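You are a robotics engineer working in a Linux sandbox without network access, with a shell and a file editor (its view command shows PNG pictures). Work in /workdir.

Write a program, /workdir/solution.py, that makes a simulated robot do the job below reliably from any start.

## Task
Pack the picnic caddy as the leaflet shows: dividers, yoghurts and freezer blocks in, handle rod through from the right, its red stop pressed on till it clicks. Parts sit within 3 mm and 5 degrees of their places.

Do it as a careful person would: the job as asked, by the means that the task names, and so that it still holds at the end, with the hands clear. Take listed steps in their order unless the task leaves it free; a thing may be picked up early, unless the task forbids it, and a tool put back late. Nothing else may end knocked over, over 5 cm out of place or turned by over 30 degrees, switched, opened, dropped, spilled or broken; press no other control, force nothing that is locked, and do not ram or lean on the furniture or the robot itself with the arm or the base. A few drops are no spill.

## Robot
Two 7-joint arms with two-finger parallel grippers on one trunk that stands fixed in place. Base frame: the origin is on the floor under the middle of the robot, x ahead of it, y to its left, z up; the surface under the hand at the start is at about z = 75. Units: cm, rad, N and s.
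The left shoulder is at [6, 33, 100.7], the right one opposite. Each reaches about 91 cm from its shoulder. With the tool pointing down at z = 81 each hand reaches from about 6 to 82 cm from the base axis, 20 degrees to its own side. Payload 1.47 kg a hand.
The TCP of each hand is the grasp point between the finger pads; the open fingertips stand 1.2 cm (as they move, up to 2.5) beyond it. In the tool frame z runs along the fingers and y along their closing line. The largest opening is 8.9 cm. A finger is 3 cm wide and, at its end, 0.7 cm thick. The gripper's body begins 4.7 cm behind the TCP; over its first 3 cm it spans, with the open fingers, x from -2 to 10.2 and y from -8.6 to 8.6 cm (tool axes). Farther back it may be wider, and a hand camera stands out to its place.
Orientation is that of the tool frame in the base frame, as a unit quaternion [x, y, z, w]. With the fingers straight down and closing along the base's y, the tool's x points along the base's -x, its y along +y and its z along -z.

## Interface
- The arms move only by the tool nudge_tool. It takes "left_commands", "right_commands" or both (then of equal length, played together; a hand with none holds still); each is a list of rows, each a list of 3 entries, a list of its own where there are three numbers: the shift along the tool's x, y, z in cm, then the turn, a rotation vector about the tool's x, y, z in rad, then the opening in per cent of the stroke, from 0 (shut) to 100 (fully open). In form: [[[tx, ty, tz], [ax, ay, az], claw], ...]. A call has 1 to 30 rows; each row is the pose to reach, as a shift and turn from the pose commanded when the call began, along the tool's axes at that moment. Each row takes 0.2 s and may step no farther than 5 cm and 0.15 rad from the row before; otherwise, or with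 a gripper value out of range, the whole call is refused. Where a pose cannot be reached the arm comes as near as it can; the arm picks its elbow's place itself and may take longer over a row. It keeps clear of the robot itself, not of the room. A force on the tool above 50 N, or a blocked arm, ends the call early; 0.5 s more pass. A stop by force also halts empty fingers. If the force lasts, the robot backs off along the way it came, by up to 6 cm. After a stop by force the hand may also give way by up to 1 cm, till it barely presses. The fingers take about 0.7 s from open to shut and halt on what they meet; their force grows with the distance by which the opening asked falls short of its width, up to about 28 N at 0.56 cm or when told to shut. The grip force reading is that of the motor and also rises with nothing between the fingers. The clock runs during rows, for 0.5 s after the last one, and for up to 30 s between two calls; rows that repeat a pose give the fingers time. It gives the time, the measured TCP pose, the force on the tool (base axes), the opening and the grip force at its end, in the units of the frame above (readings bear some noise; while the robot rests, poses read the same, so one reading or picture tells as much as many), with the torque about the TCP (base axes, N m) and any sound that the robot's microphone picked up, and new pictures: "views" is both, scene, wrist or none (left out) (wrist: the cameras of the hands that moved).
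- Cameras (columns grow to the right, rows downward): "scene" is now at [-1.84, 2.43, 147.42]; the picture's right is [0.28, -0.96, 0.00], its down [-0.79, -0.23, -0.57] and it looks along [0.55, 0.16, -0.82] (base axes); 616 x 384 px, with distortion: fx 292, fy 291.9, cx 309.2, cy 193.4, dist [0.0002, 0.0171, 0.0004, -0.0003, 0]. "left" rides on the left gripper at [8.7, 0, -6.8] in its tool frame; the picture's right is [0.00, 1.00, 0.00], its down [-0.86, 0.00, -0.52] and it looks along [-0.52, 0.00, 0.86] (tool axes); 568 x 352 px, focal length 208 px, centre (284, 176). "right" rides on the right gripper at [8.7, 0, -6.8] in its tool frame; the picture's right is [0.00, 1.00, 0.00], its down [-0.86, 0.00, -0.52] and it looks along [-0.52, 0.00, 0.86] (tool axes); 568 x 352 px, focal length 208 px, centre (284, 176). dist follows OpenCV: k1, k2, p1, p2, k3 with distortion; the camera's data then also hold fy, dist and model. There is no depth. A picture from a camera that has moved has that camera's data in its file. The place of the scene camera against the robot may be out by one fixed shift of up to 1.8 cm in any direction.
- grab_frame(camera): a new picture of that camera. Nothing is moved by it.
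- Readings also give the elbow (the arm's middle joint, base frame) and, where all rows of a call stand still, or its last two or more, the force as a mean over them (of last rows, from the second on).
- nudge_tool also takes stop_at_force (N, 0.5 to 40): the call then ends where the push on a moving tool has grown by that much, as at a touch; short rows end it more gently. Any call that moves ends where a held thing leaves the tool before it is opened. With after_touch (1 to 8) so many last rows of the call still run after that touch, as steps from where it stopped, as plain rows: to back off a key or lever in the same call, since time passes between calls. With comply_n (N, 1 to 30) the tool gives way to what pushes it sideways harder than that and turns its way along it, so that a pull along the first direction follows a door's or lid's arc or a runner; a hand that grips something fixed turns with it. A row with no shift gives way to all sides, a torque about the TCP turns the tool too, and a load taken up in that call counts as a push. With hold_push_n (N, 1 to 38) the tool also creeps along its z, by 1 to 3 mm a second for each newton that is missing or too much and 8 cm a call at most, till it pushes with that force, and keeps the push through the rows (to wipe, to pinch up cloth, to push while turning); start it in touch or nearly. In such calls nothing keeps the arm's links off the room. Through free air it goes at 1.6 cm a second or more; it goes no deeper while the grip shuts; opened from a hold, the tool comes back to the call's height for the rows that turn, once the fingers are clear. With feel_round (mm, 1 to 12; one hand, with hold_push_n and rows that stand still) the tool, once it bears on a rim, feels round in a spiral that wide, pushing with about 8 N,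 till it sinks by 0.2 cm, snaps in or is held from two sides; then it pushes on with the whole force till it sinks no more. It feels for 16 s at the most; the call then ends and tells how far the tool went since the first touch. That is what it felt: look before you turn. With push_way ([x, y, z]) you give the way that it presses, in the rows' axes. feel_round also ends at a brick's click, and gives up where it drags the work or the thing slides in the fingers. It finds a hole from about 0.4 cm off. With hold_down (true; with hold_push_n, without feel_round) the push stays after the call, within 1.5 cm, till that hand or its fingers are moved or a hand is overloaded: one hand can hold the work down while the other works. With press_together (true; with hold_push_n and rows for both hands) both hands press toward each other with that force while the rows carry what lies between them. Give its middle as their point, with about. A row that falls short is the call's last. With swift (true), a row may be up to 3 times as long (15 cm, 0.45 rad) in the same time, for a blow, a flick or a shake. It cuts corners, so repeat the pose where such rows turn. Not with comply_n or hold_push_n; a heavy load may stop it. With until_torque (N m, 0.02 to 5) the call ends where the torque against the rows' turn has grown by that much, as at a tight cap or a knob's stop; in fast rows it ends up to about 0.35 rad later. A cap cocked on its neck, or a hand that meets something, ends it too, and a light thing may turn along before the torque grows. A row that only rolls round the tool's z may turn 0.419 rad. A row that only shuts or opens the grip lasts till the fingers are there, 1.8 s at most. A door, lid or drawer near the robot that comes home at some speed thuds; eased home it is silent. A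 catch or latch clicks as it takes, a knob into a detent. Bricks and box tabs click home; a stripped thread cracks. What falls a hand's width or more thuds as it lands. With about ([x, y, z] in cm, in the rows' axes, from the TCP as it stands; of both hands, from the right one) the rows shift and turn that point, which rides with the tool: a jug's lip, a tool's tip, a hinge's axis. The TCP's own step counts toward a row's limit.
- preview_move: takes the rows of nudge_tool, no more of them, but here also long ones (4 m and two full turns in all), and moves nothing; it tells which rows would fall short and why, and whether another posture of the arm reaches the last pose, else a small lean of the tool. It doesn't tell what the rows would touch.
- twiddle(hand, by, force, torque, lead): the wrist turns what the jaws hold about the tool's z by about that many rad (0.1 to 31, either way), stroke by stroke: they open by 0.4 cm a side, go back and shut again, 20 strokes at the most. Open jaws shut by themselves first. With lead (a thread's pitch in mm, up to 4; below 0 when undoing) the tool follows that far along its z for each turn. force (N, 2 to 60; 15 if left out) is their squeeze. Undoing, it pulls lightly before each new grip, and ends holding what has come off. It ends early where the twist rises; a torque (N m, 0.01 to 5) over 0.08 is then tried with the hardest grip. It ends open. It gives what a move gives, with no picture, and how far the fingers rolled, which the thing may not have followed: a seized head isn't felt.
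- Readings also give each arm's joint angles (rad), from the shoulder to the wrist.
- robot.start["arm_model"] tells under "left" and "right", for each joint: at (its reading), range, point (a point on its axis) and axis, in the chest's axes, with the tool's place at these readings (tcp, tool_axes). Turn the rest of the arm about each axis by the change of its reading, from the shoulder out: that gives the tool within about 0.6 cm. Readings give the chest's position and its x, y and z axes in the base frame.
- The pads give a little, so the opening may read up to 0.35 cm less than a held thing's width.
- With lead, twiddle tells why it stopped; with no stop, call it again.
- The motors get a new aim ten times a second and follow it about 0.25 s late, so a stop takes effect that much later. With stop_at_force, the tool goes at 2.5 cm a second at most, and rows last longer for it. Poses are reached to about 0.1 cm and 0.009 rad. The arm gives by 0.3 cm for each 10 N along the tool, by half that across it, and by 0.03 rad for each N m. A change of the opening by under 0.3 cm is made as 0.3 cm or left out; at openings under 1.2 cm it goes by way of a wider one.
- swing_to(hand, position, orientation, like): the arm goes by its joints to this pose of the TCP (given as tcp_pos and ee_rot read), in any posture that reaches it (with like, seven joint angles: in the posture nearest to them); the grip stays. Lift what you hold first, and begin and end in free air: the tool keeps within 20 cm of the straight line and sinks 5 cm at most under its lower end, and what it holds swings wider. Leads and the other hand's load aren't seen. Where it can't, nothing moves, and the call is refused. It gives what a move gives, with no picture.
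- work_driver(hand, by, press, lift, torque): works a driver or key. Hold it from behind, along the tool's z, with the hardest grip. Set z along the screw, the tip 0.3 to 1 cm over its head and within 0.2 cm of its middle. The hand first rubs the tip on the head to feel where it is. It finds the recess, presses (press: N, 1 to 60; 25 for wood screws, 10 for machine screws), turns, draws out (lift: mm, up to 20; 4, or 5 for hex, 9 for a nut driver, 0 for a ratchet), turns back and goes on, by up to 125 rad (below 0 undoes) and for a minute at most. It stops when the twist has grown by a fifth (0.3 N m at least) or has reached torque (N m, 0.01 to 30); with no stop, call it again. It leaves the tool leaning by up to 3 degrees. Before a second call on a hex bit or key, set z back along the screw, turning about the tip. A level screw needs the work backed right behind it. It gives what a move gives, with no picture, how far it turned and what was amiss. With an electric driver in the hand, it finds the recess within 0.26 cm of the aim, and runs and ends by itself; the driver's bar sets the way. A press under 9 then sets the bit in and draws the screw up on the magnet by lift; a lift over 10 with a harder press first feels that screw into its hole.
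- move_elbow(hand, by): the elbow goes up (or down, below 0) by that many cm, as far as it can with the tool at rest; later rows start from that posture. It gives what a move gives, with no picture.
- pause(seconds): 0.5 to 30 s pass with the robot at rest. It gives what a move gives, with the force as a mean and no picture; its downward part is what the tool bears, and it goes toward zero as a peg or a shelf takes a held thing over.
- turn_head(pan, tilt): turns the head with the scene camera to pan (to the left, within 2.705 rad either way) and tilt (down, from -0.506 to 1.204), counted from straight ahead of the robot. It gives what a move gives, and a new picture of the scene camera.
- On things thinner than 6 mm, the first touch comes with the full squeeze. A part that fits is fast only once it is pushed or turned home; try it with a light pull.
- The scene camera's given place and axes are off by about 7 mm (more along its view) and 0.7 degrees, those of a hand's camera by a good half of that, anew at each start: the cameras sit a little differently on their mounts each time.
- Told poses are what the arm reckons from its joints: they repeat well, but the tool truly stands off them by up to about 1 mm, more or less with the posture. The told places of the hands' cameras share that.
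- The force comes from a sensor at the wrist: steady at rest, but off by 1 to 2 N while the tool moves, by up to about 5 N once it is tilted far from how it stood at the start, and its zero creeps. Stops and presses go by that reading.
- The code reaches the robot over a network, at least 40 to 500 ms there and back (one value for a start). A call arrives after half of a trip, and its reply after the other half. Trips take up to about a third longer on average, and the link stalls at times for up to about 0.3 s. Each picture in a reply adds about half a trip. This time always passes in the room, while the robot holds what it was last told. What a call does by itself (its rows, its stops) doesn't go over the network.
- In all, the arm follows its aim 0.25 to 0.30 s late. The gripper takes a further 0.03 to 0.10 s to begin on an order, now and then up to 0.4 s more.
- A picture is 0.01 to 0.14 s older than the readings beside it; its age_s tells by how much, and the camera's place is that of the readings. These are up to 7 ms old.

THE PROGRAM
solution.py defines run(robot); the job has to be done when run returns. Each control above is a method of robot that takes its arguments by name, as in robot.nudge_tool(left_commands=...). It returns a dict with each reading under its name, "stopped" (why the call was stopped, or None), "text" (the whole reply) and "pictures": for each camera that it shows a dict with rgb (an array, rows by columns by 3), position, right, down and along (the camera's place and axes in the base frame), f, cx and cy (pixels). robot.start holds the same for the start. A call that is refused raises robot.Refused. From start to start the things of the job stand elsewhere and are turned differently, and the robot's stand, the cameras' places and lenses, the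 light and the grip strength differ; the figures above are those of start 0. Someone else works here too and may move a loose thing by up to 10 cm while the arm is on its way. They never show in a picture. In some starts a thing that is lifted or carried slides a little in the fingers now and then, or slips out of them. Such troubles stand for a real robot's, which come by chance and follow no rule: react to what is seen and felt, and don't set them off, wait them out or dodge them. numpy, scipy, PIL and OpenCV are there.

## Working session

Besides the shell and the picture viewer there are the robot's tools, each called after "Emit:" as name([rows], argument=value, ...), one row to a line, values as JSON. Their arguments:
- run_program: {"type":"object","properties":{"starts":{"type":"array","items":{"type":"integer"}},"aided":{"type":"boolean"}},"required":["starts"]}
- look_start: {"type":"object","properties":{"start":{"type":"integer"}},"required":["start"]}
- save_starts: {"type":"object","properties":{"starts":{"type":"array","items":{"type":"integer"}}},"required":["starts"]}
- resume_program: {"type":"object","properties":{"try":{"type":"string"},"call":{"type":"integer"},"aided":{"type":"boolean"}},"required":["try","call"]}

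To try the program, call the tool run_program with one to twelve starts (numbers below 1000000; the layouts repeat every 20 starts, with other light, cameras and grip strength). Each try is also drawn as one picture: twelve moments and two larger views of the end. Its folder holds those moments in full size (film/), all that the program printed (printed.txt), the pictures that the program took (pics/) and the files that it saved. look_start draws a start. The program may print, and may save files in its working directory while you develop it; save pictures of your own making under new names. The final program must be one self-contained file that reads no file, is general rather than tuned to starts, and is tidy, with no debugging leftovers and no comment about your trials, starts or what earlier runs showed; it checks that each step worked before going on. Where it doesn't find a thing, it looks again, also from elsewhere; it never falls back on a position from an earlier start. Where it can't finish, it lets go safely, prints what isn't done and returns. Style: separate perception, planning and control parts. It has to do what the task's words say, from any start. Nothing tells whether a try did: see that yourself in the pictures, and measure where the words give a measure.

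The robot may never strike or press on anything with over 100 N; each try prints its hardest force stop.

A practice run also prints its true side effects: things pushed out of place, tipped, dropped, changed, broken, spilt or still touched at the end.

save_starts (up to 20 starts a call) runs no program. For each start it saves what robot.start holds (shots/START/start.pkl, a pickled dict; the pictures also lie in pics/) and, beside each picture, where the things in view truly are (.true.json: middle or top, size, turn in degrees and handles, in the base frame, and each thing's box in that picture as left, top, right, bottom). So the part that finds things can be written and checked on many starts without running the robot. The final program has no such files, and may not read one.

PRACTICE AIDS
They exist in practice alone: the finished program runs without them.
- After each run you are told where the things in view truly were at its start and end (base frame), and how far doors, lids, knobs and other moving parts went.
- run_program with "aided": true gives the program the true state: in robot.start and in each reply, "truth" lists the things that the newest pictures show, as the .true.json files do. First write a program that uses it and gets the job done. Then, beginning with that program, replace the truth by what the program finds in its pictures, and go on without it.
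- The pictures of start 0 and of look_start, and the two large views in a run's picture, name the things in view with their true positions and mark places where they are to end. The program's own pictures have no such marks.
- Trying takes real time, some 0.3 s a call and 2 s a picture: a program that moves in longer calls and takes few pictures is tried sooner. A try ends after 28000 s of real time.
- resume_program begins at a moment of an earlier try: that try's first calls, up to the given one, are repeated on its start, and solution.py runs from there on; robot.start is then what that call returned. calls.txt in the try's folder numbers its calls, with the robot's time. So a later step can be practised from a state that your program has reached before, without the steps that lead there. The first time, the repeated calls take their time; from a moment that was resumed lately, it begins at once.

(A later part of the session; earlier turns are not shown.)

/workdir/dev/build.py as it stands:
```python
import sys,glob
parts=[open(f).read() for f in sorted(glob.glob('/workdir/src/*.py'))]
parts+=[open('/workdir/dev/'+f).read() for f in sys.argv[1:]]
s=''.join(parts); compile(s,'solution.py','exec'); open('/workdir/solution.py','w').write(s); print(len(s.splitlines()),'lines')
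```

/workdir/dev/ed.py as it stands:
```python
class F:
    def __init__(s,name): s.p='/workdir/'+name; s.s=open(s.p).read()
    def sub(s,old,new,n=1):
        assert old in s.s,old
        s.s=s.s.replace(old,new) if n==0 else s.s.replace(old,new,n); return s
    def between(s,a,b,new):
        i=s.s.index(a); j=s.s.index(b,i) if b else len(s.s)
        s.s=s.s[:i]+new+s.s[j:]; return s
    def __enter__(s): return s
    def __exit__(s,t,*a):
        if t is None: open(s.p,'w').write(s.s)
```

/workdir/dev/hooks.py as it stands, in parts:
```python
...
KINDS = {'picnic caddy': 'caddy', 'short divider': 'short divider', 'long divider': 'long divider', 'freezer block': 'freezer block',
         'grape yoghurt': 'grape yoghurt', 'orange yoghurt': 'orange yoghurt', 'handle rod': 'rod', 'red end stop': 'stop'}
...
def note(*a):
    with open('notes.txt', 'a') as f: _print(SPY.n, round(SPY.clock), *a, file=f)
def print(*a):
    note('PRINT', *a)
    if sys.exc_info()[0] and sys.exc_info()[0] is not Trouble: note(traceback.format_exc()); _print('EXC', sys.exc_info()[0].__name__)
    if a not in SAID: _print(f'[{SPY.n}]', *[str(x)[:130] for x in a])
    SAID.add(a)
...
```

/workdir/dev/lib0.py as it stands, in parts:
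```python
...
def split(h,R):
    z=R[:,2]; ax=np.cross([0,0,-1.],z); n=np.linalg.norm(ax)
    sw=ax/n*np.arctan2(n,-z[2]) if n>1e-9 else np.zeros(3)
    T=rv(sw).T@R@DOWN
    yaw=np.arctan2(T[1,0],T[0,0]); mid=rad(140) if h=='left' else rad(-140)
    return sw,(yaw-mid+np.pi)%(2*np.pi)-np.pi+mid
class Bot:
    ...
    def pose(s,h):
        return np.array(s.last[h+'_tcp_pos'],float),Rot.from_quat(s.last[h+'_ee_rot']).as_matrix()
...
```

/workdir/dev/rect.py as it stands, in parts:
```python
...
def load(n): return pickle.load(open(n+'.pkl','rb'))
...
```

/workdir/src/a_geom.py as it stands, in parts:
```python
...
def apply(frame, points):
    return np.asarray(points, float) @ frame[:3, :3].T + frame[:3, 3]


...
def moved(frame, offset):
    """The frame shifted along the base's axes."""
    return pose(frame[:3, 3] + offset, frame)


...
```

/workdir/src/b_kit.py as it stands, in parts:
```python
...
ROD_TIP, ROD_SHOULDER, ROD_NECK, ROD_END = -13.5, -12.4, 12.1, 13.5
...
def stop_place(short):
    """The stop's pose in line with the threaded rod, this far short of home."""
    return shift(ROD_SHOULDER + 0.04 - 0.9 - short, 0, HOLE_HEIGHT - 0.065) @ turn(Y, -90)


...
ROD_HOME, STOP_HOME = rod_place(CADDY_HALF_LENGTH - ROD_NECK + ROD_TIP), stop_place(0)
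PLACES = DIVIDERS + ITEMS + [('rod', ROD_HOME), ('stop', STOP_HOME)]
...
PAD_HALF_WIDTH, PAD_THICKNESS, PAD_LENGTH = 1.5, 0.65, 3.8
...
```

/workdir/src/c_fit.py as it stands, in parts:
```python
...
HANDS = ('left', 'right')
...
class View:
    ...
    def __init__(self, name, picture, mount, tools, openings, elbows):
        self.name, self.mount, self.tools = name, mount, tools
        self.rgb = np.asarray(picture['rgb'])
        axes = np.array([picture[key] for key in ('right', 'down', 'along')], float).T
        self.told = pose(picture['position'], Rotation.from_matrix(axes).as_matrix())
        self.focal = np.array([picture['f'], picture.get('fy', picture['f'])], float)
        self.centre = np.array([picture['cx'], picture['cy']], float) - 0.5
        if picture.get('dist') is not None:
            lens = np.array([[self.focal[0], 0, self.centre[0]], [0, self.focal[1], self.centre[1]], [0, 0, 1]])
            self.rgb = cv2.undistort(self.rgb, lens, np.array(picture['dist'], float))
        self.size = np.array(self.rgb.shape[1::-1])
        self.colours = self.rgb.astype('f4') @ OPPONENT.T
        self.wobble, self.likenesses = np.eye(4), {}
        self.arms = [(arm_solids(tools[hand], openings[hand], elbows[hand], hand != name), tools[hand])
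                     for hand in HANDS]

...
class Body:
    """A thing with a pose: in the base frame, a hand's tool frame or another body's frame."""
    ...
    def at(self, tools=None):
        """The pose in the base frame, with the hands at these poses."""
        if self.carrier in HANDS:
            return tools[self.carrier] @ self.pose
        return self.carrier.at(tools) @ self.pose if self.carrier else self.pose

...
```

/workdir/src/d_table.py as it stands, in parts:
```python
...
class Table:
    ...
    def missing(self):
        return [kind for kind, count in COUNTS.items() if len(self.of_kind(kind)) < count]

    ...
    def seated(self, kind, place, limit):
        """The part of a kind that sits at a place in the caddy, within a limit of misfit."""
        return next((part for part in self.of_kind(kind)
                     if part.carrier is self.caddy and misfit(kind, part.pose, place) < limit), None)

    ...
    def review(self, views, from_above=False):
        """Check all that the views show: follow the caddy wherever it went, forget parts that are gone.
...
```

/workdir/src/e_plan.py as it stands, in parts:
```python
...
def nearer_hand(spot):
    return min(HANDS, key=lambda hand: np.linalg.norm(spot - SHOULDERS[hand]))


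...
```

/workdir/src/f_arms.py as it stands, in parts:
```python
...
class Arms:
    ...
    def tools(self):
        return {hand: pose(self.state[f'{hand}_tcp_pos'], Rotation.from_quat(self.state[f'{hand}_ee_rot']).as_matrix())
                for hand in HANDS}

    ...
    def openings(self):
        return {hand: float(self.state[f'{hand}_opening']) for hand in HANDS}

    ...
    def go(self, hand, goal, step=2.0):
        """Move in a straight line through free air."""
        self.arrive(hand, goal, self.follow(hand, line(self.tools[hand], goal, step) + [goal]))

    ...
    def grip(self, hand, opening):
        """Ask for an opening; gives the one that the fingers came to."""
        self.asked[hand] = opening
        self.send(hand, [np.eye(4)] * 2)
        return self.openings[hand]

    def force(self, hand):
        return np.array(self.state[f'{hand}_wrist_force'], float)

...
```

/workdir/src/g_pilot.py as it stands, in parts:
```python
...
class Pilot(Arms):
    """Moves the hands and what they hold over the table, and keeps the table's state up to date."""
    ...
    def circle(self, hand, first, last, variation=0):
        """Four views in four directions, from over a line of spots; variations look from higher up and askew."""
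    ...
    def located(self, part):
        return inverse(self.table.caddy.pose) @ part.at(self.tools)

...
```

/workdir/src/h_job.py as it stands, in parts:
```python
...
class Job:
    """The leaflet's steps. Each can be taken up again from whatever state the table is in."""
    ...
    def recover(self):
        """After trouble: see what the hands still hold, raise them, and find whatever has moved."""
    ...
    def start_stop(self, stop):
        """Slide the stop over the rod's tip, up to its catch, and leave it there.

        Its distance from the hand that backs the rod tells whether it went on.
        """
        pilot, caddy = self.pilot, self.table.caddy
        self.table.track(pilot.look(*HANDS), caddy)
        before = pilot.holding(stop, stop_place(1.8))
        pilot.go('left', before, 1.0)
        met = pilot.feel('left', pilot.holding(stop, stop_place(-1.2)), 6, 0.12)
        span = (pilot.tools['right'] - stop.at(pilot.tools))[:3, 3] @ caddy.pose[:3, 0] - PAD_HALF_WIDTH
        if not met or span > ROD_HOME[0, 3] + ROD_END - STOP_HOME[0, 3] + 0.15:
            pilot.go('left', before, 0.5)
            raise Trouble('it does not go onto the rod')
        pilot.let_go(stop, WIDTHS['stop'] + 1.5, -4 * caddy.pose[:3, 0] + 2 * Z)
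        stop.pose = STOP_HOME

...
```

View /tmp/m.png

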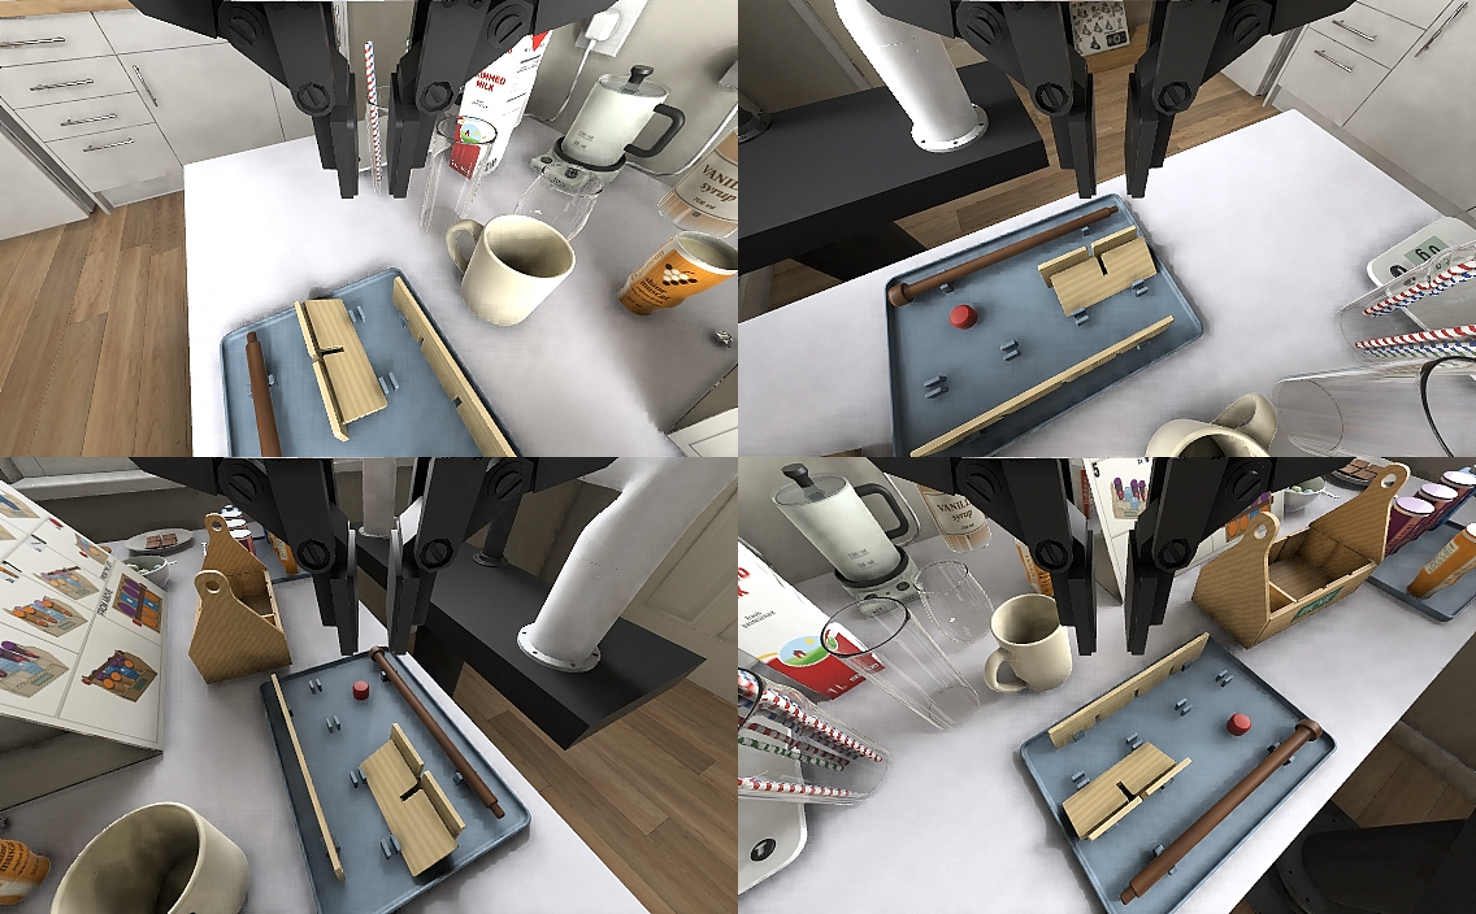

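```bash
cd /workdir; for d in runs/*; do if ! grep -q "DROP" $d/solution.py 2>/dev/null; then grep -H "left the tool\|slipped out" $d/printed.txt 2>/dev/null | cut -c1-150; fi; done; echo; ls runs | wc -l; for d in runs/*; do if ! grep -q "DROP" $d/solution.py 2>/dev/null; then n=$(wc -l < $d/calls.txt); [ $n -gt 350 ] && echo $d; fi; done | wc -l
```

```text
runs/017_start2/printed.txt:<run_path>.Trouble: the right hand fell short by 4.2 cm (stopped in row 7 (right hand): the held thing left the tool; the 
runs/017_start5/printed.txt:<run_path>.Trouble: the right hand fell short by 2.5 cm (stopped in row 6 (right hand): the held thing left the tool; the 
runs/020_start27/printed.txt:[231] put in the grape yoghurt: the left hand fell short by 12.9 cm (stopped in row 7 (left hand): the held thing left th
runs/020_start27/printed.txt:[291] put in the grape yoghurt: the left hand fell short by 20.8 cm (stopped in row 4 (left hand): the held thing left th
runs/020_start29/printed.txt:[237] put in the orange yoghurt: the left hand fell short by 36.8 cm (stopped in row 4 (left hand): the held thing left t
runs/027_start100/printed.txt:[34] turn the label to the front: the left hand fell short by 2.5 cm (stopped in row 17 (left hand): the held thing left
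runs/027_start100/printed.txt:[255] put in the grape yoghurt: the left hand fell short by 17.5 cm (stopped in row 5 (left hand): the held thing left t
runs/027_start100/printed.txt:[434] thread the rod: the left hand fell short by 39.1 cm (stopped in row 4 (left hand): the held thing left the tool; t
runs/038_start266/printed.txt:[33] turn the label to the front: the left hand fell short by 0.1 cm (stopped in row 5 (left hand): the held thing left 
runs/038_start272/printed.txt:[383] thread the rod: the left hand fell short by 0.1 cm (stopped in row 5 (left hand): the held thing left the tool; th
runs/038_start276/printed.txt:[91] put in the short divider: the left hand fell short by 39.1 cm (stopped in row 5 (left hand): the held thing left th
runs/038_start276/printed.txt:[183] put in the long divider: the left hand fell short by 31.3 cm (stopped in row 5 (left hand): the held thing left th
runs/038_start282/printed.txt:[302] put in the orange yoghurt: the left hand fell short by 31.4 cm (stopped in row 6 (left hand): the held thing left 
runs/039_start272/printed.txt:[215] thread the rod: the right hand fell short by 0.1 cm (stopped in row 5 (right hand): the held thing left the tool; 
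runs/042_start1006/printed.txt:put in the short divider: the left hand fell short by 43.5 cm (stopped in row 4 (left hand): the held thing left the to
runs/043_start1006/printed.txt:[268] put in the orange yoghurt: the right hand fell short by 36.7 cm (stopped in row 5 (right hand): the held thing le
runs/043_start1006/printed.txt:[363] thread the rod: the left hand fell short by 35.5 cm (stopped in row 4 (left hand): the held thing left the tool; 
runs/050_start1017/printed.txt:put in the grape yoghurt: the right hand fell short by 0.8 cm (stopped in row 12 (right hand): the held thing left the 
runs/059_start1033/printed.txt:put in the short divider: the left hand fell short by 39.1 cm (stopped in row 5 (left hand): the held thing left the to

165
102
```

```bash
cd /workdir; for s in 1025 1031 1034; do echo $s; ls runs/059_start$s/pics/*.png | tail -42 | xargs -n1 basename | sed 's/.png//' | tr '\n' ' '; echo; done; python -c "import mujoco" ; python -c "import pybullet"; cat dev/t_from.py dev/from.cfg
```

```text
1025
427_right 430_left 431_right 440_left 441_right 452_left 453_right 455_left 456_right 458_left 459_right 463_left 464_right 470_left 479_left 480_right 482_left 483_right 490_left 491_right 497_scene 498_left 499_right 505_left 506_right 508_left 509_right 516_left 517_right 524_scene 525_left 526_right 532_left 533_right 535_left 536_right 543_left 544_right 568_left 570_left 572_left 574_left 
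1031
314_left 321_left 327_left 334_left 340_left 344_left 350_left 357_left 360_left 362_left 364_left 366_left 370_left 380_left 381_right 392_left 393_right 395_left 396_right 399_left 400_right 402_left 403_right 412_left 413_right 423_left 424_right 426_left 427_right 431_left 432_right 439_left 448_left 449_right 451_left 452_right 459_left 461_right 484_left 486_left 488_left 490_left 
1034
366_left 368_left 370_left 375_left 385_left 386_right 397_left 398_right 400_left 401_right 404_left 405_right 407_left 408_right 417_left 418_right 429_left 430_right 432_left 433_right 437_left 438_right 446_left 455_left 456_right 458_left 459_right 466_left 467_right 474_scene 475_left 476_right 482_left 483_right 485_left 486_right 493_left 494_right 517_left 519_left 521_left 524_left 

def run(robot):
    """Go on with the job from a logged table state."""
    global SPY
    SPY = Spy(robot)
    import pickle
    cfg = eval(open('/workdir/dev/from.cfg').read())
    cfg = min(cfg, key=lambda c: np.linalg.norm(pickle.load(open(c['state'], 'rb'))['tools']['left'][:3, 3] - robot.start['left_tcp_pos']))
    src = open('/workdir/dev/lib1.py').read().split('def load_table')[1].split('def true_err')[0]
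    exec('def load_table' + src, globals())
    J = Job(SPY); d = pickle.load(open(cfg['state'], 'rb')); T = load_table(d); T.known = True
    for f in cfg['mounts']:
        m = pickle.load(open(f, 'rb')); T.mounts[m['cam']].error, T.mounts[m['cam']].gains = m['error'], m['gains']
    J.table = J.pilot.table = T
    for p in T.parts:
        if p.carrier in HANDS:
            J.pilot.asked[p.carrier] = 0
            p.origin = [b[1] for b in pickle.load(open(cfg['origin'], 'rb'))['bodies'] if b[0] == p.kind][0]
    steps = J.steps()[cfg['step']]; J.steps = lambda: list(steps)
    _print(J.do()[:2])
[dict(state='/workdir/runs/046_start2001/v0147.pkl', mounts=['/workdir/runs/046_start2001/v0%d.pkl' % n for n in (146, 147, 157)], step=slice(4,6)),
 dict(state='/workdir/runs/046_start2005/v0140.pkl', mounts=['/workdir/runs/046_start2005/v0%d.pkl' % n for n in (139, 140, 149)], step=slice(4,None))]Traceback (most recent call last):
  File "<string>", line 1, in <module>
    import pybullet
ModuleNotFoundError: No module named 'pybullet'
```

```bash
cd /workdir; python -c "import mujoco; print(mujoco.__version__)"; cat > /tmp/crop.py <<'E'
import sys,json,numpy as np,cv2
# crop.py x y z half scale cols files...
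p=np.array(sys.argv[1:4],float); half=int(sys.argv[4]); sc=int(sys.argv[5]); cols=int(sys.argv[6]); ims=[]
for f in sys.argv[7:]:
    j=json.load(open(f[:-4]+'.json')); im=cv2.imread(f)
    d=p-j['position']; u=j['cx']+j['f']*(d@j['right'])/(d@j['along']); v=j['cy']+j['f']*(d@j['down'])/(d@j['along'])
    c=cv2.getRectSubPix(im,(2*half,2*half),(float(u),float(v))); c=cv2.resize(c,None,fx=sc,fy=sc,interpolation=cv2.INTER_CUBIC)
    if 'scene' not in f: c=c[::-1,::-1].copy()
    cv2.putText(c,f.split('/')[-1][:-4],(4,16),0,.5,(0,255,0)); ims.append(c)
while len(ims)%cols: ims.append(ims[0]*0)
cv2.imwrite('/tmp/m.png',np.vstack([np.hstack(ims[i:i+cols]) for i in range(0,len(ims),cols)]))
E
cp /tmp/crop.py dev/crop.py; cd runs/059_start1025/pics; python /tmp/crop.py 50.2 14.5 88.9 45 4 4 482_left.png 483_right.png 490_left.png 491_right.png 498_left.png 508_left.png 509_right.png 516_left.png 525_left.png 535_left.png 536_right.png 543_left.png; sed -n 455,500p ../calls.txt | tr '\n' ';'
```

```text
3.10.0
455 1006.4 s nudge_tool;456 1011.1 s nudge_tool;457 1011.3 s grab_frame;458 1011.6 s grab_frame;459 1013.9 s nudge_tool;460 1014.1 s grab_frame;461 1014.4 s grab_frame;462 1016.5 s nudge_tool;463 1020.6 s nudge_tool;464 1024.2 s nudge_tool;465 1029.0 s nudge_tool;466 1031.9 s nudge_tool;467 1036.7 s nudge_tool;468 1036.9 s grab_frame;469 1037.2 s grab_frame;470 1038.9 s nudge_tool;471 1043.9 s nudge_tool;472 1045.6 s nudge_tool;473 1047.2 s nudge_tool;474 1048.7 s nudge_tool;475 1048.9 s grab_frame;476 1049.2 s grab_frame;477 1049.5 s grab_frame;478 1052.5 s nudge_tool;479 1055.8 s nudge_tool;480 1060.2 s nudge_tool;481 1064.0 s nudge_tool;482 1068.5 s nudge_tool;483 1068.7 s grab_frame;484 1069.0 s grab_frame;485 1071.3 s nudge_tool;486 1071.4 s grab_frame;487 1071.7 s grab_frame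;488 1073.8 s nudge_tool;489 1077.8 s nudge_tool;490 1081.4 s nudge_tool;491 1086.0 s nudge_tool;492 1088.9 s nudge_tool;493 1093.5 s nudge_tool;494 1093.7 s grab_frame;495 1094.0 s grab_frame;496 1095.8 s nudge_tool;497 1100.7 s nudge_tool;498 1102.0 s nudge_tool;499 1104.2 s nudge_tool;500 1105.7 s nudge_tool;
```

View /tmp/m.png

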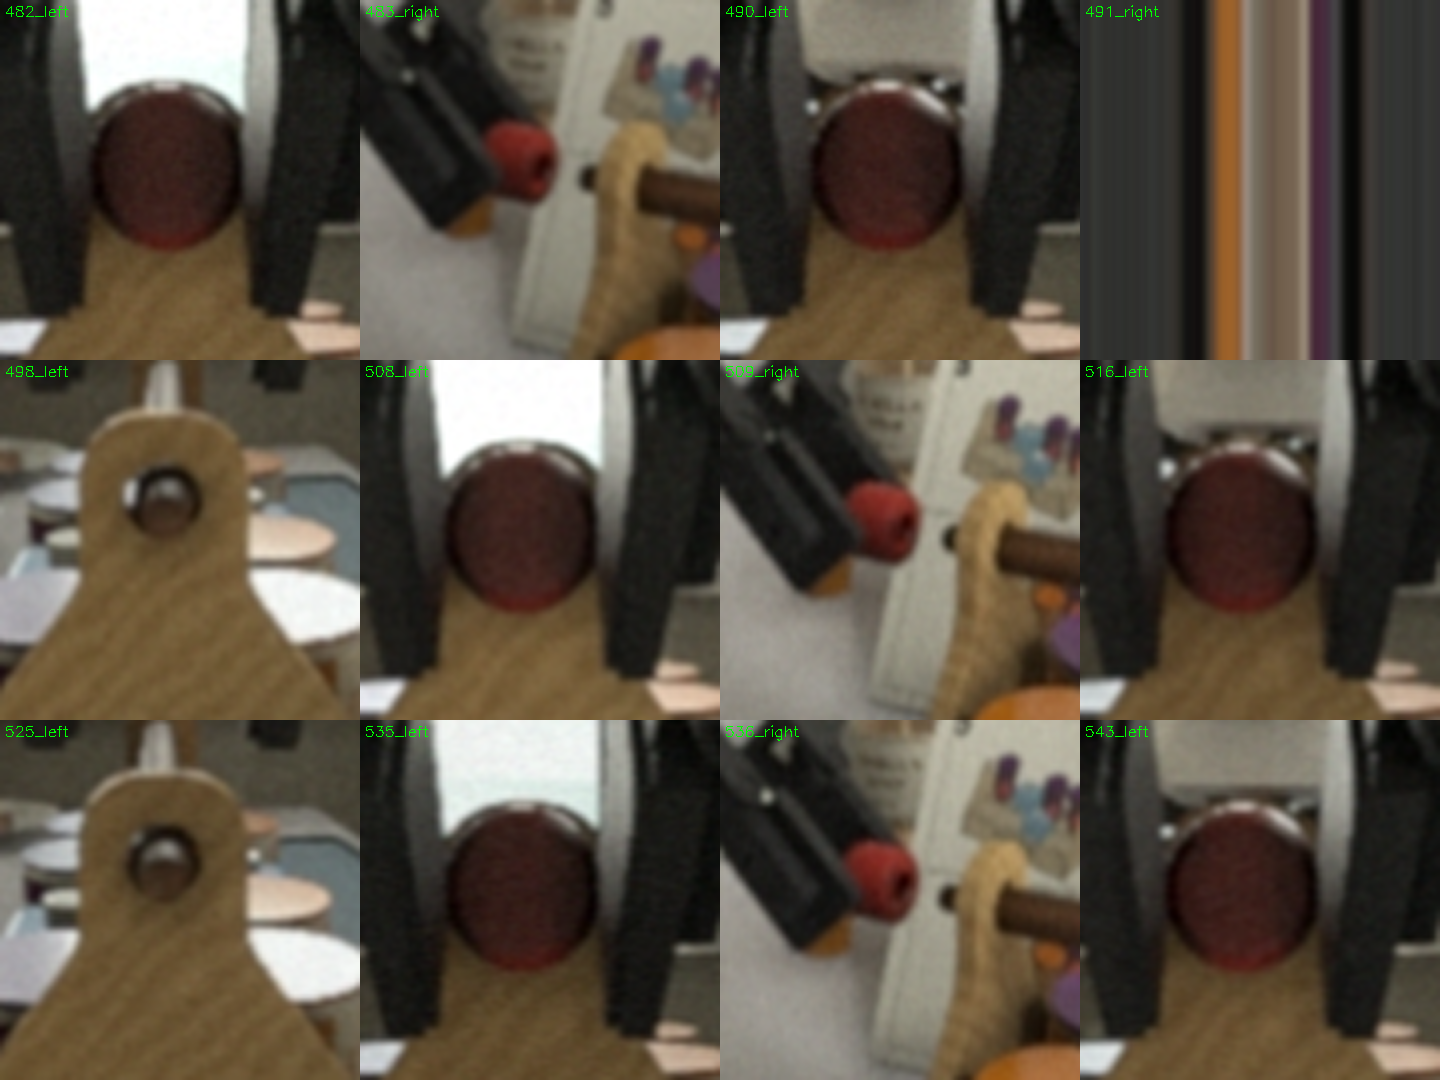

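```bash
cd /workdir; cat > dev/t_any.py <<'E'


# ---- development: take the job up from any state with empty hands ----
_survey = Job.survey
def survey(self):
    P, T = self.pilot, self.table
    for h in HANDS:
        if P.openings[h] < 2: P.grip(h, 2.5)
    for h in HANDS:
        if P.tools[h][2, 3] < 98: P.go(h, moved(P.tools[h], (98 - P.tools[h][2, 3]) * Z))
    _survey(self)
    T.parts = [p for p in T.parts if p.carrier is None]
    hand = nearer_hand(T.caddy.pose[:3, 3])
    views = P.circle(hand, *[T.caddy.pose[:3, 3]] * 2)
    seen = {(t['name'], tuple(np.round(t['centre']))): t for v in views for t in v.truth or []}
    for t in seen.values():
        for kind, place in PLACES:
            if any(n in t['name'] and k == kind for n, k in KINDS.items()) and np.linalg.norm(apply(T.caddy.pose, place[:3, 3]) - t['centre']) < 0.8 and not T.seated(kind, place, 4):
                T.parts.append(Body(kind, place, T.caddy))
    note('missing', T.missing())
    T.review(views, True)
    if T.missing(): self.recover()
Job.survey = survey
_all_steps = Job.steps
Job.steps = lambda s: [st for i, st in enumerate(_all_steps(s)) if i == 0 or i in eval(open('/workdir/dev/any.cfg').read())]
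E
cat >> dev/hooks.py <<'E'
_start_stop, _feel = Job.start_stop, Pilot.feel
def start_stop(s, stop):
    def feel(p, hand, goal, *a):
        r = _feel(p, hand, goal, *a)
        note('  span', round((p.tools['right'] - stop.at(p.tools))[:3, 3] @ s.table.caddy.pose[:3, 0] - PAD_HALF_WIDTH - (ROD_HOME[0, 3] + ROD_END - STOP_HOME[0, 3]), 2), p.located(stop)[:3, 3], p.force('right'))
        return r
    Pilot.feel = feel
    try: _start_stop(s, stop)
    finally: Pilot.feel = _feel
Job.start_stop = start_stop
E
echo "range(16,18)" > dev/any.cfg; python dev/build.py hooks.py t_any.py
python - <<'E'
import glob
for s in range(1024,1036):
    L=[l.split() for l in open(f'/workdir/runs/059_start{s}/calls.txt') if l[0].isdigit()]
    if len(L)<300: continue
    # the last long nudge after two grab_frames and one short nudge
    out=[]
    for i in range(len(L)-130,len(L)-20):
        if L[i][3]=='grab_frame' and L[i-1][3]=='grab_frame' and L[i+1][3]==L[i+2][3]=='nudge_tool' and float(L[i+1][1])-float(L[i][1])<2.2 and 3.5<float(L[i+2][1])-float(L[i+1][1])<6.5: out.append((L[i+2][0],round(float(L[i+2][1])-float(L[i+1][1]),1), round(float(L[i+1][1])-float(L[i][1]),1)))
    print(s,out)
E
grep -n "" runs/059_start1025/calls.txt | sed -n 395,425p | tr '\n' ';'
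```

```text
2826 lines
1024 [('432', 5.2, 1.7)]
1025 [('437', 4.0, 2.2), ('445', 4.9, 1.7), ('463', 4.1, 2.1), ('471', 5.0, 1.7), ('489', 4.0, 2.1), ('497', 4.9, 1.8)]
1026 [('480', 5.1, 2.0)]
1027 [('430', 5.1, 1.6)]
1028 [('452', 3.6, 1.6), ('524', 3.9, 2.1), ('532', 4.7, 1.6)]
1029 [('431', 3.8, 2.0), ('439', 5.0, 1.4)]
1030 []
1031 [('412', 4.9, 2.0)]
1032 [('411', 4.1, 2.2), ('419', 4.8, 1.6)]
1034 [('419', 4.8, 2.0), ('437', 4.3, 2.1), ('445', 5.1, 2.0)]
1035 [('461', 3.9, 1.8), ('469', 4.7, 1.5)]
395:395 882.0 s grab_frame;396:396 884.3 s nudge_tool;397:397 886.4 s nudge_tool;398:398 887.8 s nudge_tool;399:399 889.1 s nudge_tool;400:400 890.5 s nudge_tool;401:401 894.7 s nudge_tool;402:402 898.2 s nudge_tool;403:403 901.5 s nudge_tool;404:404 903.9 s nudge_tool;405:405 904.1 s grab_frame;406:406 904.4 s grab_frame;407:407 907.7 s nudge_tool;408:408 907.9 s grab_frame;409:409 908.1 s grab_frame;410:410 910.9 s nudge_tool;411:411 911.1 s grab_frame;412:412 911.4 s grab_frame;413:413 917.3 s nudge_tool;414:414 918.6 s nudge_tool;415:415 920.4 s nudge_tool;416:416 920.5 s grab_frame;417:417 920.8 s grab_frame;418:418 923.6 s nudge_tool;419:419 925.0 s nudge_tool;420:420 929.0 s nudge_tool;421:421 930.4 s move_elbow;422:422 936.0 s nudge_tool;423:423 936.2 s grab_frame;424:424 937.5 s nudge_tool;425:425 939.2 s nudge_tool;
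```

```bash
cd /workdir; sed -n 378,392p runs/059_start1031/calls.txt | tr '\n' ';'; echo;  sed -n 385,398p runs/059_start1034/calls.txt | tr '\n' ';'
```

```text
378 893.4 s grab_frame;379 899.8 s nudge_tool;380 901.3 s nudge_tool;381 903.2 s nudge_tool;382 903.5 s grab_frame;383 904.1 s grab_frame;384 907.1 s nudge_tool;385 908.7 s nudge_tool;386 914.4 s nudge_tool;387 916.4 s move_elbow;388 923.0 s nudge_tool;389 923.3 s grab_frame;390 924.8 s nudge_tool;391 927.0 s nudge_tool;392 928.5 s nudge_tool;
385 925.9 s nudge_tool;386 927.5 s nudge_tool;387 929.4 s nudge_tool;388 929.8 s grab_frame;389 930.4 s grab_frame;390 933.2 s nudge_tool;391 934.8 s nudge_tool;392 939.1 s nudge_tool;393 943.2 s nudge_tool;394 945.0 s move_elbow;395 951.5 s nudge_tool;396 951.9 s grab_frame;397 953.5 s nudge_tool;398 955.6 s nudge_tool;
```

Emit:
resume_program(try="059_start1025", call=417, aided=true)

```text
start 1025: the program ran to its end; ended at 1156 s after 99 calls; force stops 0; side effects: none; picture: runs/060_start1025/film.png
truly, at the start (base frame, cm): wooden picnic caddy middle [49.0, 0.0, 82.8], turned -95.0 degrees; short divider middle [41.8, 38.0, 77.8], turned -90.0 degrees; short divider middle [41.8, 23.2, 77.8], turned -90.0 degrees; short divider middle [36.8, 38.0, 77.8], turned -90.0 degrees; long divider middle [46.6, 30.6, 77.8], turned -90.0 degrees; handle rod middle [31.4, 30.6, 77.0], turned -74.0 degrees; sealed grape yoghurt middle [42.4, -18.9, 80.3], turned -88.0 degrees; sealed grape yoghurt middle [42.7, -26.5, 80.3], turned -88.0 degrees; sealed grape yoghurt middle [43.0, -34.1, 80.3], turned -88.0 degrees; blue freezer block middle [43.3, -41.7, 80.2], turned -88.0 degrees; sealed orange yoghurt middle [33.2, -19.2, 80.3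], turned -88.0 degrees; sealed orange yoghurt middle [33.5, -26.8, 80.3], turned -88.0 degrees; sealed orange yoghurt middle [33.8, -34.4, 80.3], turned -88.0 degrees; blue freezer block middle [34.1, -42.0, 80.2], turned -88.0 degrees; red end stop middle [36.4, 23.2, 76.3], turned -90.0 degrees; caddy leaflet middle [70.5, 0.5, 88.3], turned -90.0 degrees
truly, at the end (base frame, cm): wooden picnic caddy middle [49.0, 0.0, 82.8], turned -95.0 degrees; short divider middle [49.0, 0.0, 78.1], turned -5.0 degrees; short divider middle [49.5, 5.6, 78.1], turned -5.0 degrees; short divider middle [48.5, -5.7, 78.1], turned -5.0 degrees; long divider middle [49.0, 0.0, 78.1], turned -95.0 degrees; handle rod middle [49.0, -0.2, 88.9], turned -7.0 degrees; sealed grape yoghurt middle [52.6, 8.2, 80.6], turned -96.0 degrees; sealed grape yoghurt middle [51.6, -3.1, 80.6], turned -97.0 degrees; sealed grape yoghurt middle [51.0, -8.7, 80.6], turned -96.0 degrees; blue freezer block middle [52.1, 2.5, 80.5], turned -95.0 degrees; sealed orange yoghurt middle [47.0, 8.7, 80.6], turned -96.0 degrees; sealed orange yoghurt middle [46.4, 3.1, 80.6], turned -96.0 degrees; sealed orange yoghurt middle [45.3, -8.2, 80.6], turned -96.0 degrees; blue freezer block middle [45.9, -2.5, 80.5], turned -95.0 degrees; red end stop middle [50.2, 13.0, 88.9], turned -5.0 degrees; left caddy tray middle [38.6, 30.6, 75.9], turned -90.0 degrees
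[4] find the kit: the two trays were not found
[99] The caddy is packed.
calls 99 clock 1156
```

```bash
cd /workdir; grep -v "   !" runs/060_start1025/notes.txt | sed -n '/STEP press/,$p' | cut -c1-330; grep -h "feel left 6" runs/04[0-9]*/notes.txt runs/03[89]*/notes.txt runs/05*/notes.txt | grep True | awk '{$1="";$2="";print}' | head -60
```

```text
43 1019 STEP press the stop on
43 1019   plan stop 0.65 left [36.35 23.3  76.26] tool z [ 0.54  0.46 -0.71] grip [-0.57 -0.48  2.4 ] yaw -140 open 4.0 0.2s
47 1035   see l | stop s0.97 d0.08/0.0 err[-0.02  0.02 -0.04] tilt 0
49 1038   feel left 7 False short [0.   0.05 0.04] [ 1.2 -0.9  0.4]
50 1040   grip left stop asked 0 got 2.29 24.1
57 1058   see l+r | caddy s0.94 d0.07/0.3 err[-0.   -0.06  0.03] tilt 0 | stop@l s0.80 d0.11/0.1 err[-0.05  0.08  0.06] tilt 90
60 1061   see l+r | caddy s0.96 d0.03/0.1 err[ 0.   -0.03  0.02] tilt 0 | stop@l s0.92 d0.06/0.1 err[-0.03  0.11  0.05] tilt 90
66 1084   feel right 2.5 True short [-0.06 -0.76 -0.01] [ 0.6 -0.9  0.8]
68 1084   see l+r | caddy s0.99 d0.04/0.1 err[ 0.04 -0.02  0.03] tilt 0
70 1091   feel left 6 True short [0.12 1.13 0.04] [-0.5  1.3 -1.2]
70 1091   span 0.13 [-13.2    0.02  14.  ] [ 0.5 -1.1  0.7]
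70 1091   rest stop in caddy [-13.2    0.02  14.  ] [-1.   -0.01  0.  ] 0.92
76 1106   feel left 2.5 True short [0.11 0.63 0.05] [0.4 0.3 0.3]
77 1107   both 0.15 [1.2 2.3 0.8] [ 0.9 -2.7  0.9] [50.33 15.39 90.08] [ 47.46 -15.19  90.07] False
78 1109   both 0.15 [0.6 5.5 0.8] [-1.6 -6.6  2.6] [50.36 15.41 90.05] [ 47.49 -15.16  90.08] False
79 1110   both 0.15 [0.3 8.4 1.8] [ 0.  -8.   2.1] [50.37 15.4  90.05] [ 47.49 -15.15  90.08] False
80 1111   both 0.15 [-0.9 10.   2.3] [ -2.2 -10.1   3.2] [50.38 15.4  90.05] [ 47.5  -15.15  90.08] False
81 1113   both 0.15 [ 0.9 11.5  1.9] [ -2.7 -13.3   3.7] [50.38 15.4  90.05] [ 47.5  -15.14  90.09] False
82 1114   both 0.15 [-0.3 14.7  2.8] [ -2.6 -14.9   4.5] [50.4  15.39 90.07] [ 47.55 -15.14  90.1 ] False
83 1116   both 0.15 [-0.9 16.3  3. ] [ -3.  -18.3   5. ] [50.41 15.39 90.08] [ 47.56 -15.13  90.11] False
84 1117   both 0.15 [ 0.2 19.3  3. ] [ -5.2 -20.9   6.1] [50.42 15.39 90.08] [ 47.57 -15.12  90.11] False
85 1118   both 0.15 [-0.6 20.6  4.3] [ -4.7 -21.2   6.1] [50.44 15.37 90.12] [ 47.6  -15.05  90.1 ] True
86 1121   both -2.55 [ 0.3 -0.1  0.3] [0.9 0.  0.7] [50.47 16.62 90.06] [ 47.35 -16.4   90.07] True
86 1121 STEP check the result
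98 1147   see r+r+r+r | caddy s0.94 d0.06/0.1 err[-0.01 -0.01 -0.01] tilt 0
98 1147   see r+r+r+r | stop s1.00 d0.24/0.2 err[-0.07 -0.05  0.03] tilt 90 | rod s0.89 d0.16/0.1 err[-0.04 -0.04  0.06] tilt 90 | grape yoghurt s0.76 d0.02/0.0 err[ 0.   -0.   -0.02] tilt 0 | grape yoghurt s0.85 d0.03/0.0 err[ 0.01 -0.04 -0.01] tilt 0 | grape yoghurt s0.80 d0.02/0.0 err[ 0.02 -0.05 -0.03] tilt 0 | freezer block
99 1156 PRINT The caddy is packed.
  feel left 6 True short [0. 1.04 0.02] [ 0.3 0.6 -1.1]
  feel left 6 True short [-0.01 0.99 -0.06] [-0.8 1.7 -0.9]
  feel left 6 True short [0.12 0.87 0.01] [-0.4 1.1 -0.5]
  feel left 6 True short [-0. 0.74 0.05] [-0.1 0.6 -0.7]
  feel left 6 True short [0.02 1. 0.05] [ 0.9 0.9 -0.5]
  feel left 6 True short [0.06 1.02 0.07] [-1.6 0.5 0.8]
  feel left 6 True short [0.05 0.98 0.12] [ 1. 0.8 -0.6]
  feel left 6 True short [0.13 1.04 0.05] [ 0. 0.9 -0.5]
  feel left 6 True short [0.06 1.02 0.04] [ 0.3 1.1 -0.9]
  feel left 6 True short [0.01 0.98 0.01] [0.9 0.4 1.4]
  feel left 6 True short [0.05 0.4 0.07] [ 1.9 0.6 -1.5]
  feel left 6 True short [0.09 1.04 0.02] [-0.6 1.7 0.7]
  feel left 6 True short [0.07 1.07 0.06] [ 0.3 1.1 -0.5]
  feel left 6 True short [-0. 1.07 0.06] [ 0. 0.4 -0.7]
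```

```bash
cd /workdir; python - <<'E'
import json
T=json.load(open('shots/0/pics/000_scene.true.json'))
print(T.keys())
for k in T:
    if k!='things': print(k, str(T[k])[:1500])
for t in T['things']: 
    if any(n in t['name'] for n in ('rod','stop','picnic')): print(t)
print([t['name'] for t in T['things']])
E
```

```text
dict_keys(['time_s', 'things'])
time_s 0.0
{'name': 'wooden picnic caddy', 'centre': [45.5, 18.0, 82.8], 'size': [24.3, 12.5, 15.7], 'yaw': 130.0, 'tilt': 0, 'foot_top_z': [75.0, 90.7], 'box': [255, 144, 350, 226]}
{'name': 'handle rod', 'centre': [32.3, 51.0, 77.0], 'size': [2.3, 2.3, 27.0], 'yaw': -74.0, 'tilt': 90, 'foot_top_z': [75.9, 78.1], 'box': [138, 189, 224, 215]}
{'name': 'red end stop', 'centre': [37.3, 43.6, 76.3], 'size': [2.3, 2.3, 1.8], 'yaw': -90.0, 'tilt': 0, 'foot_top_z': [75.4, 77.2], 'box': [207, 189, 216, 198]}
['wooden picnic caddy', 'short divider', 'short divider', 'short divider', 'long divider', 'handle rod', 'sealed grape yoghurt', 'sealed grape yoghurt', 'sealed grape yoghurt', 'blue freezer block', 'sealed orange yoghurt', 'sealed orange yoghurt', 'sealed orange yoghurt', 'blue freezer block', 'red end stop', 'blue ice cream ball']
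```

View /workdir/runs/059_start1031/film.png

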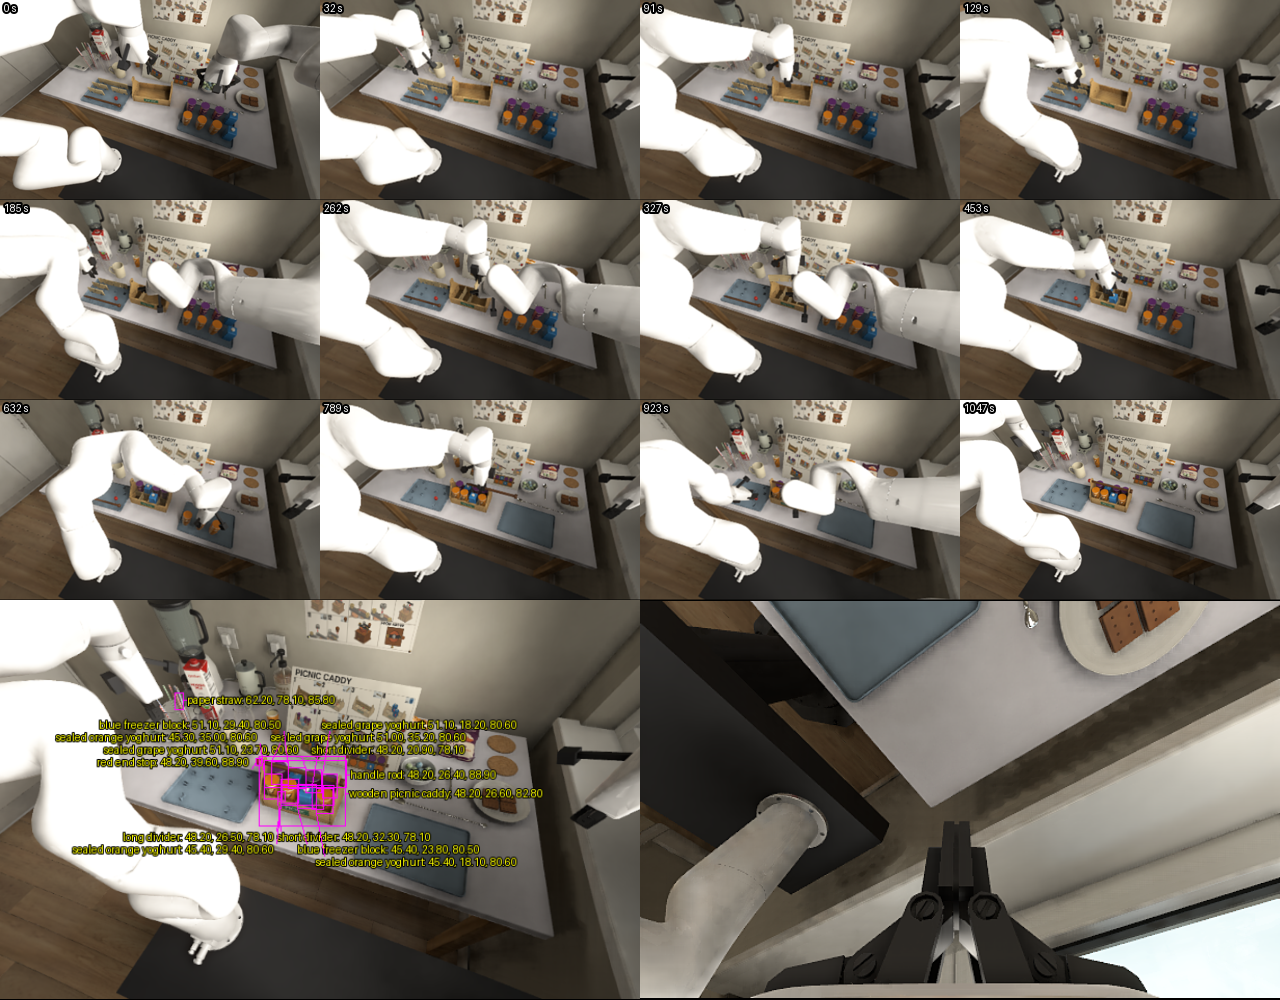

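```bash
cd /workdir; python - <<'E'
import sys; sys.path.insert(0,'dev')
from ed import F
with F('src/b_kit.py') as f: f.sub("ROD_SHOULDER + 0.04 - 0.9 - short","ROD_SHOULDER - 0.7 - short")
with F('src/h_job.py') as f: f.sub("STOP_HOME[0, 3] + 0.15:","STOP_HOME[0, 3] + 0.62:")
E
for g in egl osmesa; do MUJOCO_GL=$g timeout 60 python - <<'E' 2>&1 | tail -2
import mujoco,time,os
m=mujoco.MjModel.from_xml_string('<mujoco><visual><global offwidth="700" offheight="400"/></visual><worldbody><light pos="0 0 2"/><geom size=".1"/><geom type="plane" size="1 1 .1"/></worldbody></mujoco>');d=mujoco.MjData(m);mujoco.mj_forward(m,d)
r=mujoco.Renderer(m,352,568);r.update_scene(d);r.render();t=time.time()
for i in range(5): r.render()
print(os.environ['MUJOCO_GL'],(time.time()-t)/5)
E
done; cat dev/mock.py; cat dev/allmock.sh; which gcc cc; python -c "import numba"
```

```text
                         ^^^^^^^^^^^^^^^^^^^^^^^^^^^^^^
AttributeError: 'NoneType' object has no attribute 'eglQueryString'
                                        ^^^^^^^^^^^^^^^^
AttributeError: 'NoneType' object has no attribute 'glGetError'
# kinematic mock with perfect perception: checks planning, crowding, reach and clearances
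exec(open('/workdir/dev/lib1.py').read())
import traceback
class Mock:
    class Refused(Exception): pass
    def __init__(s, start):
        s.start = dict(pickle.load(open(f'/workdir/shots/{start}/start.pkl', 'rb'))); s.st = s.start; s.n = 0; s.width = {}; s.worst = {}; s.step = ''
    def low(s, key, v):
        if v < s.worst.get(key, (9e9,))[0]: s.worst[key] = (round(v, 2), s.step)
    def nudge_tool(s, **kw):
        s.n += 1; st = dict(s.st); P = s.job.pilot; T = s.job.table
        for h in HANDS:
            rows = kw.get(h + '_commands')
            if not rows: continue
            assert len(rows) <= 30
            o = P.tools[h]; last = np.eye(4)
            for t, r, c in rows:
                f = pose(t, rotation(r)); d, a = gap(last, f); last = f
                assert d <= 5.001 and a <= 8.6, ('row', d, a)
                s.low('gap', gap_between(limbs(h, o @ f, P.openings[h]), P.limbs(OTHER[h]))); s.low('-strain', -strain(h, o @ f))
                if s.check and np.linalg.norm((o @ f - P.tools[OTHER[h]])[:3, 3]) < 25: s.low('hands', separation(gripper_shape(round(P.openings[h], 1)), gripper_shape(round(P.openings[OTHER[h]], 1)), inverse(P.tools[OTHER[h]]) @ o @ f, 1.5))
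                if s.check: s.low('room', clearance(gripper_shape(round(P.openings[h], 1)), o @ f, [b for b in T.obstacles() if b is not s.target and b is not s.released and not (b.kind in ('rod', 'stop') and b.carrier)]))
            f = o @ last; _, e, roll = posture(h, f); w = c / 100 * FULL_OPENING
            if w > s.width.get(h, 0): s.width[h] = 0
            st.update({h + '_tcp_pos': f[:3, 3], h + '_ee_rot': Rotation.from_matrix(f[:3, :3]).as_quat(), h + '_elbow': e, h + '_opening': max(w, s.width.get(h, 0)), h + '_joint angles': [0] * 6 + [np.radians(roll)]})
        st['stopped'] = None; s.st = st
        if len(kw) == 2 and 'left_commands' in kw and 'right_commands' in kw: s.press = getattr(s, 'press', 0) + 1; st['heard'] = 'snap' if s.press == 9 else None
        return st
    def move_elbow(s, hand, by): s.st = dict(s.st, **{hand + '_elbow': posture(hand, s.job.pilot.tools[hand])[1]}); return s.st
Pilot.look = lambda s, *c: []
Table.confirm = lambda s, v, *b: []
Table.review = lambda s, v, **k: None
Table.sketch = lambda s, v: None
Table.calibrate = lambda s, *v: setattr(s, 'known', True)
Table.read_label = lambda s, v: None
_close = Pilot.close_on
def close_on(s, way, out): s.robot.target = way.part; s.robot.closing = way; s.robot.grips.append(f'{way.part.kind[0]}{way.hand[0].upper()}' + (f'/{angle_between(way.grip[:3, 2], -Z):.0f}' if way.part.kind in dict(ITEMS) and way.grip[2, 2] > -.99 else '') + f'*{(inverse(s.table.frame) @ way.part.at(s.tools))[1, 3]:.0f}' * (floor_under(way.part.at(s.tools), s.table.trays) == 75)); _close(s, way, out); s.robot.closing = None
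Pilot.close_on = close_on
_grip = Pilot.grip
def grip(s, hand, opening):
    if s.robot.closing: s.robot.width[hand] = width(s.robot.closing.part.kind, s.robot.closing.grip)
    return _grip(s, hand, opening)
Pilot.grip = grip
_let = Pilot.let_go
def let_go(s, part, *a): s.robot.released = part; _let(s, part, *a)
Pilot.let_go = let_go
def feel(s, hand, goal, force, step=0.15):
    short = {(4, 0.12): 1.0, (5, 0.17): 0.4, (6, 0.12): 1.4, (2.5, 0.1): 0.8}.get((force, step), 0)
    if short: goal = moved(goal, short * unit((s.tools[hand] - goal)[:3, 3]))
    s.follow(hand, line(s.tools[hand], goal, max(step, 0.5))); return bool(short)
Pilot.feel = feel
_att = Job.attempt
def attempt(s, name, step): s.pilot.robot.step = name; return _att(s, name, step)
Job.attempt = attempt
def make(start, check=True):
    R = Mock(start); R.check = check; R.grips = []; R.target = R.closing = R.released = None; J = R.job = Job(R); T = J.table; B = true_bodies(start)
    T.trays = B[:2]; T.caddy = [b for b in B if b.kind == 'caddy'][0]; T.parts = [b for b in B[2:] if b.kind != 'caddy']
    for p in T.parts: p.pose = T.squared(p)
    return R, J, T
if __name__ == '__main__':
    for start in map(int, sys.argv[1:]):
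        R, J, T = make(start); t0 = time.time()
        try: undone = J.do()
        except Exception: undone = traceback.format_exc()[-250:]
        print(start, 'calls', R.n, undone[:1] if isinstance(undone, list) else undone, *[f'{k} {v[0]:.2f} {v[1][-6:]},' for k, v in R.worst.items()], round(time.time() - t0), *R.grips, flush=True)
export OMP_NUM_THREADS=1 OPENBLAS_NUM_THREADS=1
cd /workdir; python dev/mock.py 0 1 2 3 4 5 6 7 8 9 > /tmp/mock_a.txt 2>&1 & python dev/mock.py 10 11 12 13 14 15 16 17 18 19 > /tmp/mock_b.txt 2>&1; wait; cat /tmp/mock_a.txt /tmp/mock_b.txtwhich: no gcc in (/usr/local/sbin:/usr/local/bin:/usr/sbin:/usr/bin:/sbin:/bin)
which: no cc in (/usr/local/sbin:/usr/local/bin:/usr/sbin:/usr/bin:/sbin:/bin)
Traceback (most recent call last):
  File "<string>", line 1, in <module>
    import numba
ModuleNotFoundError: No module named 'numba'
```

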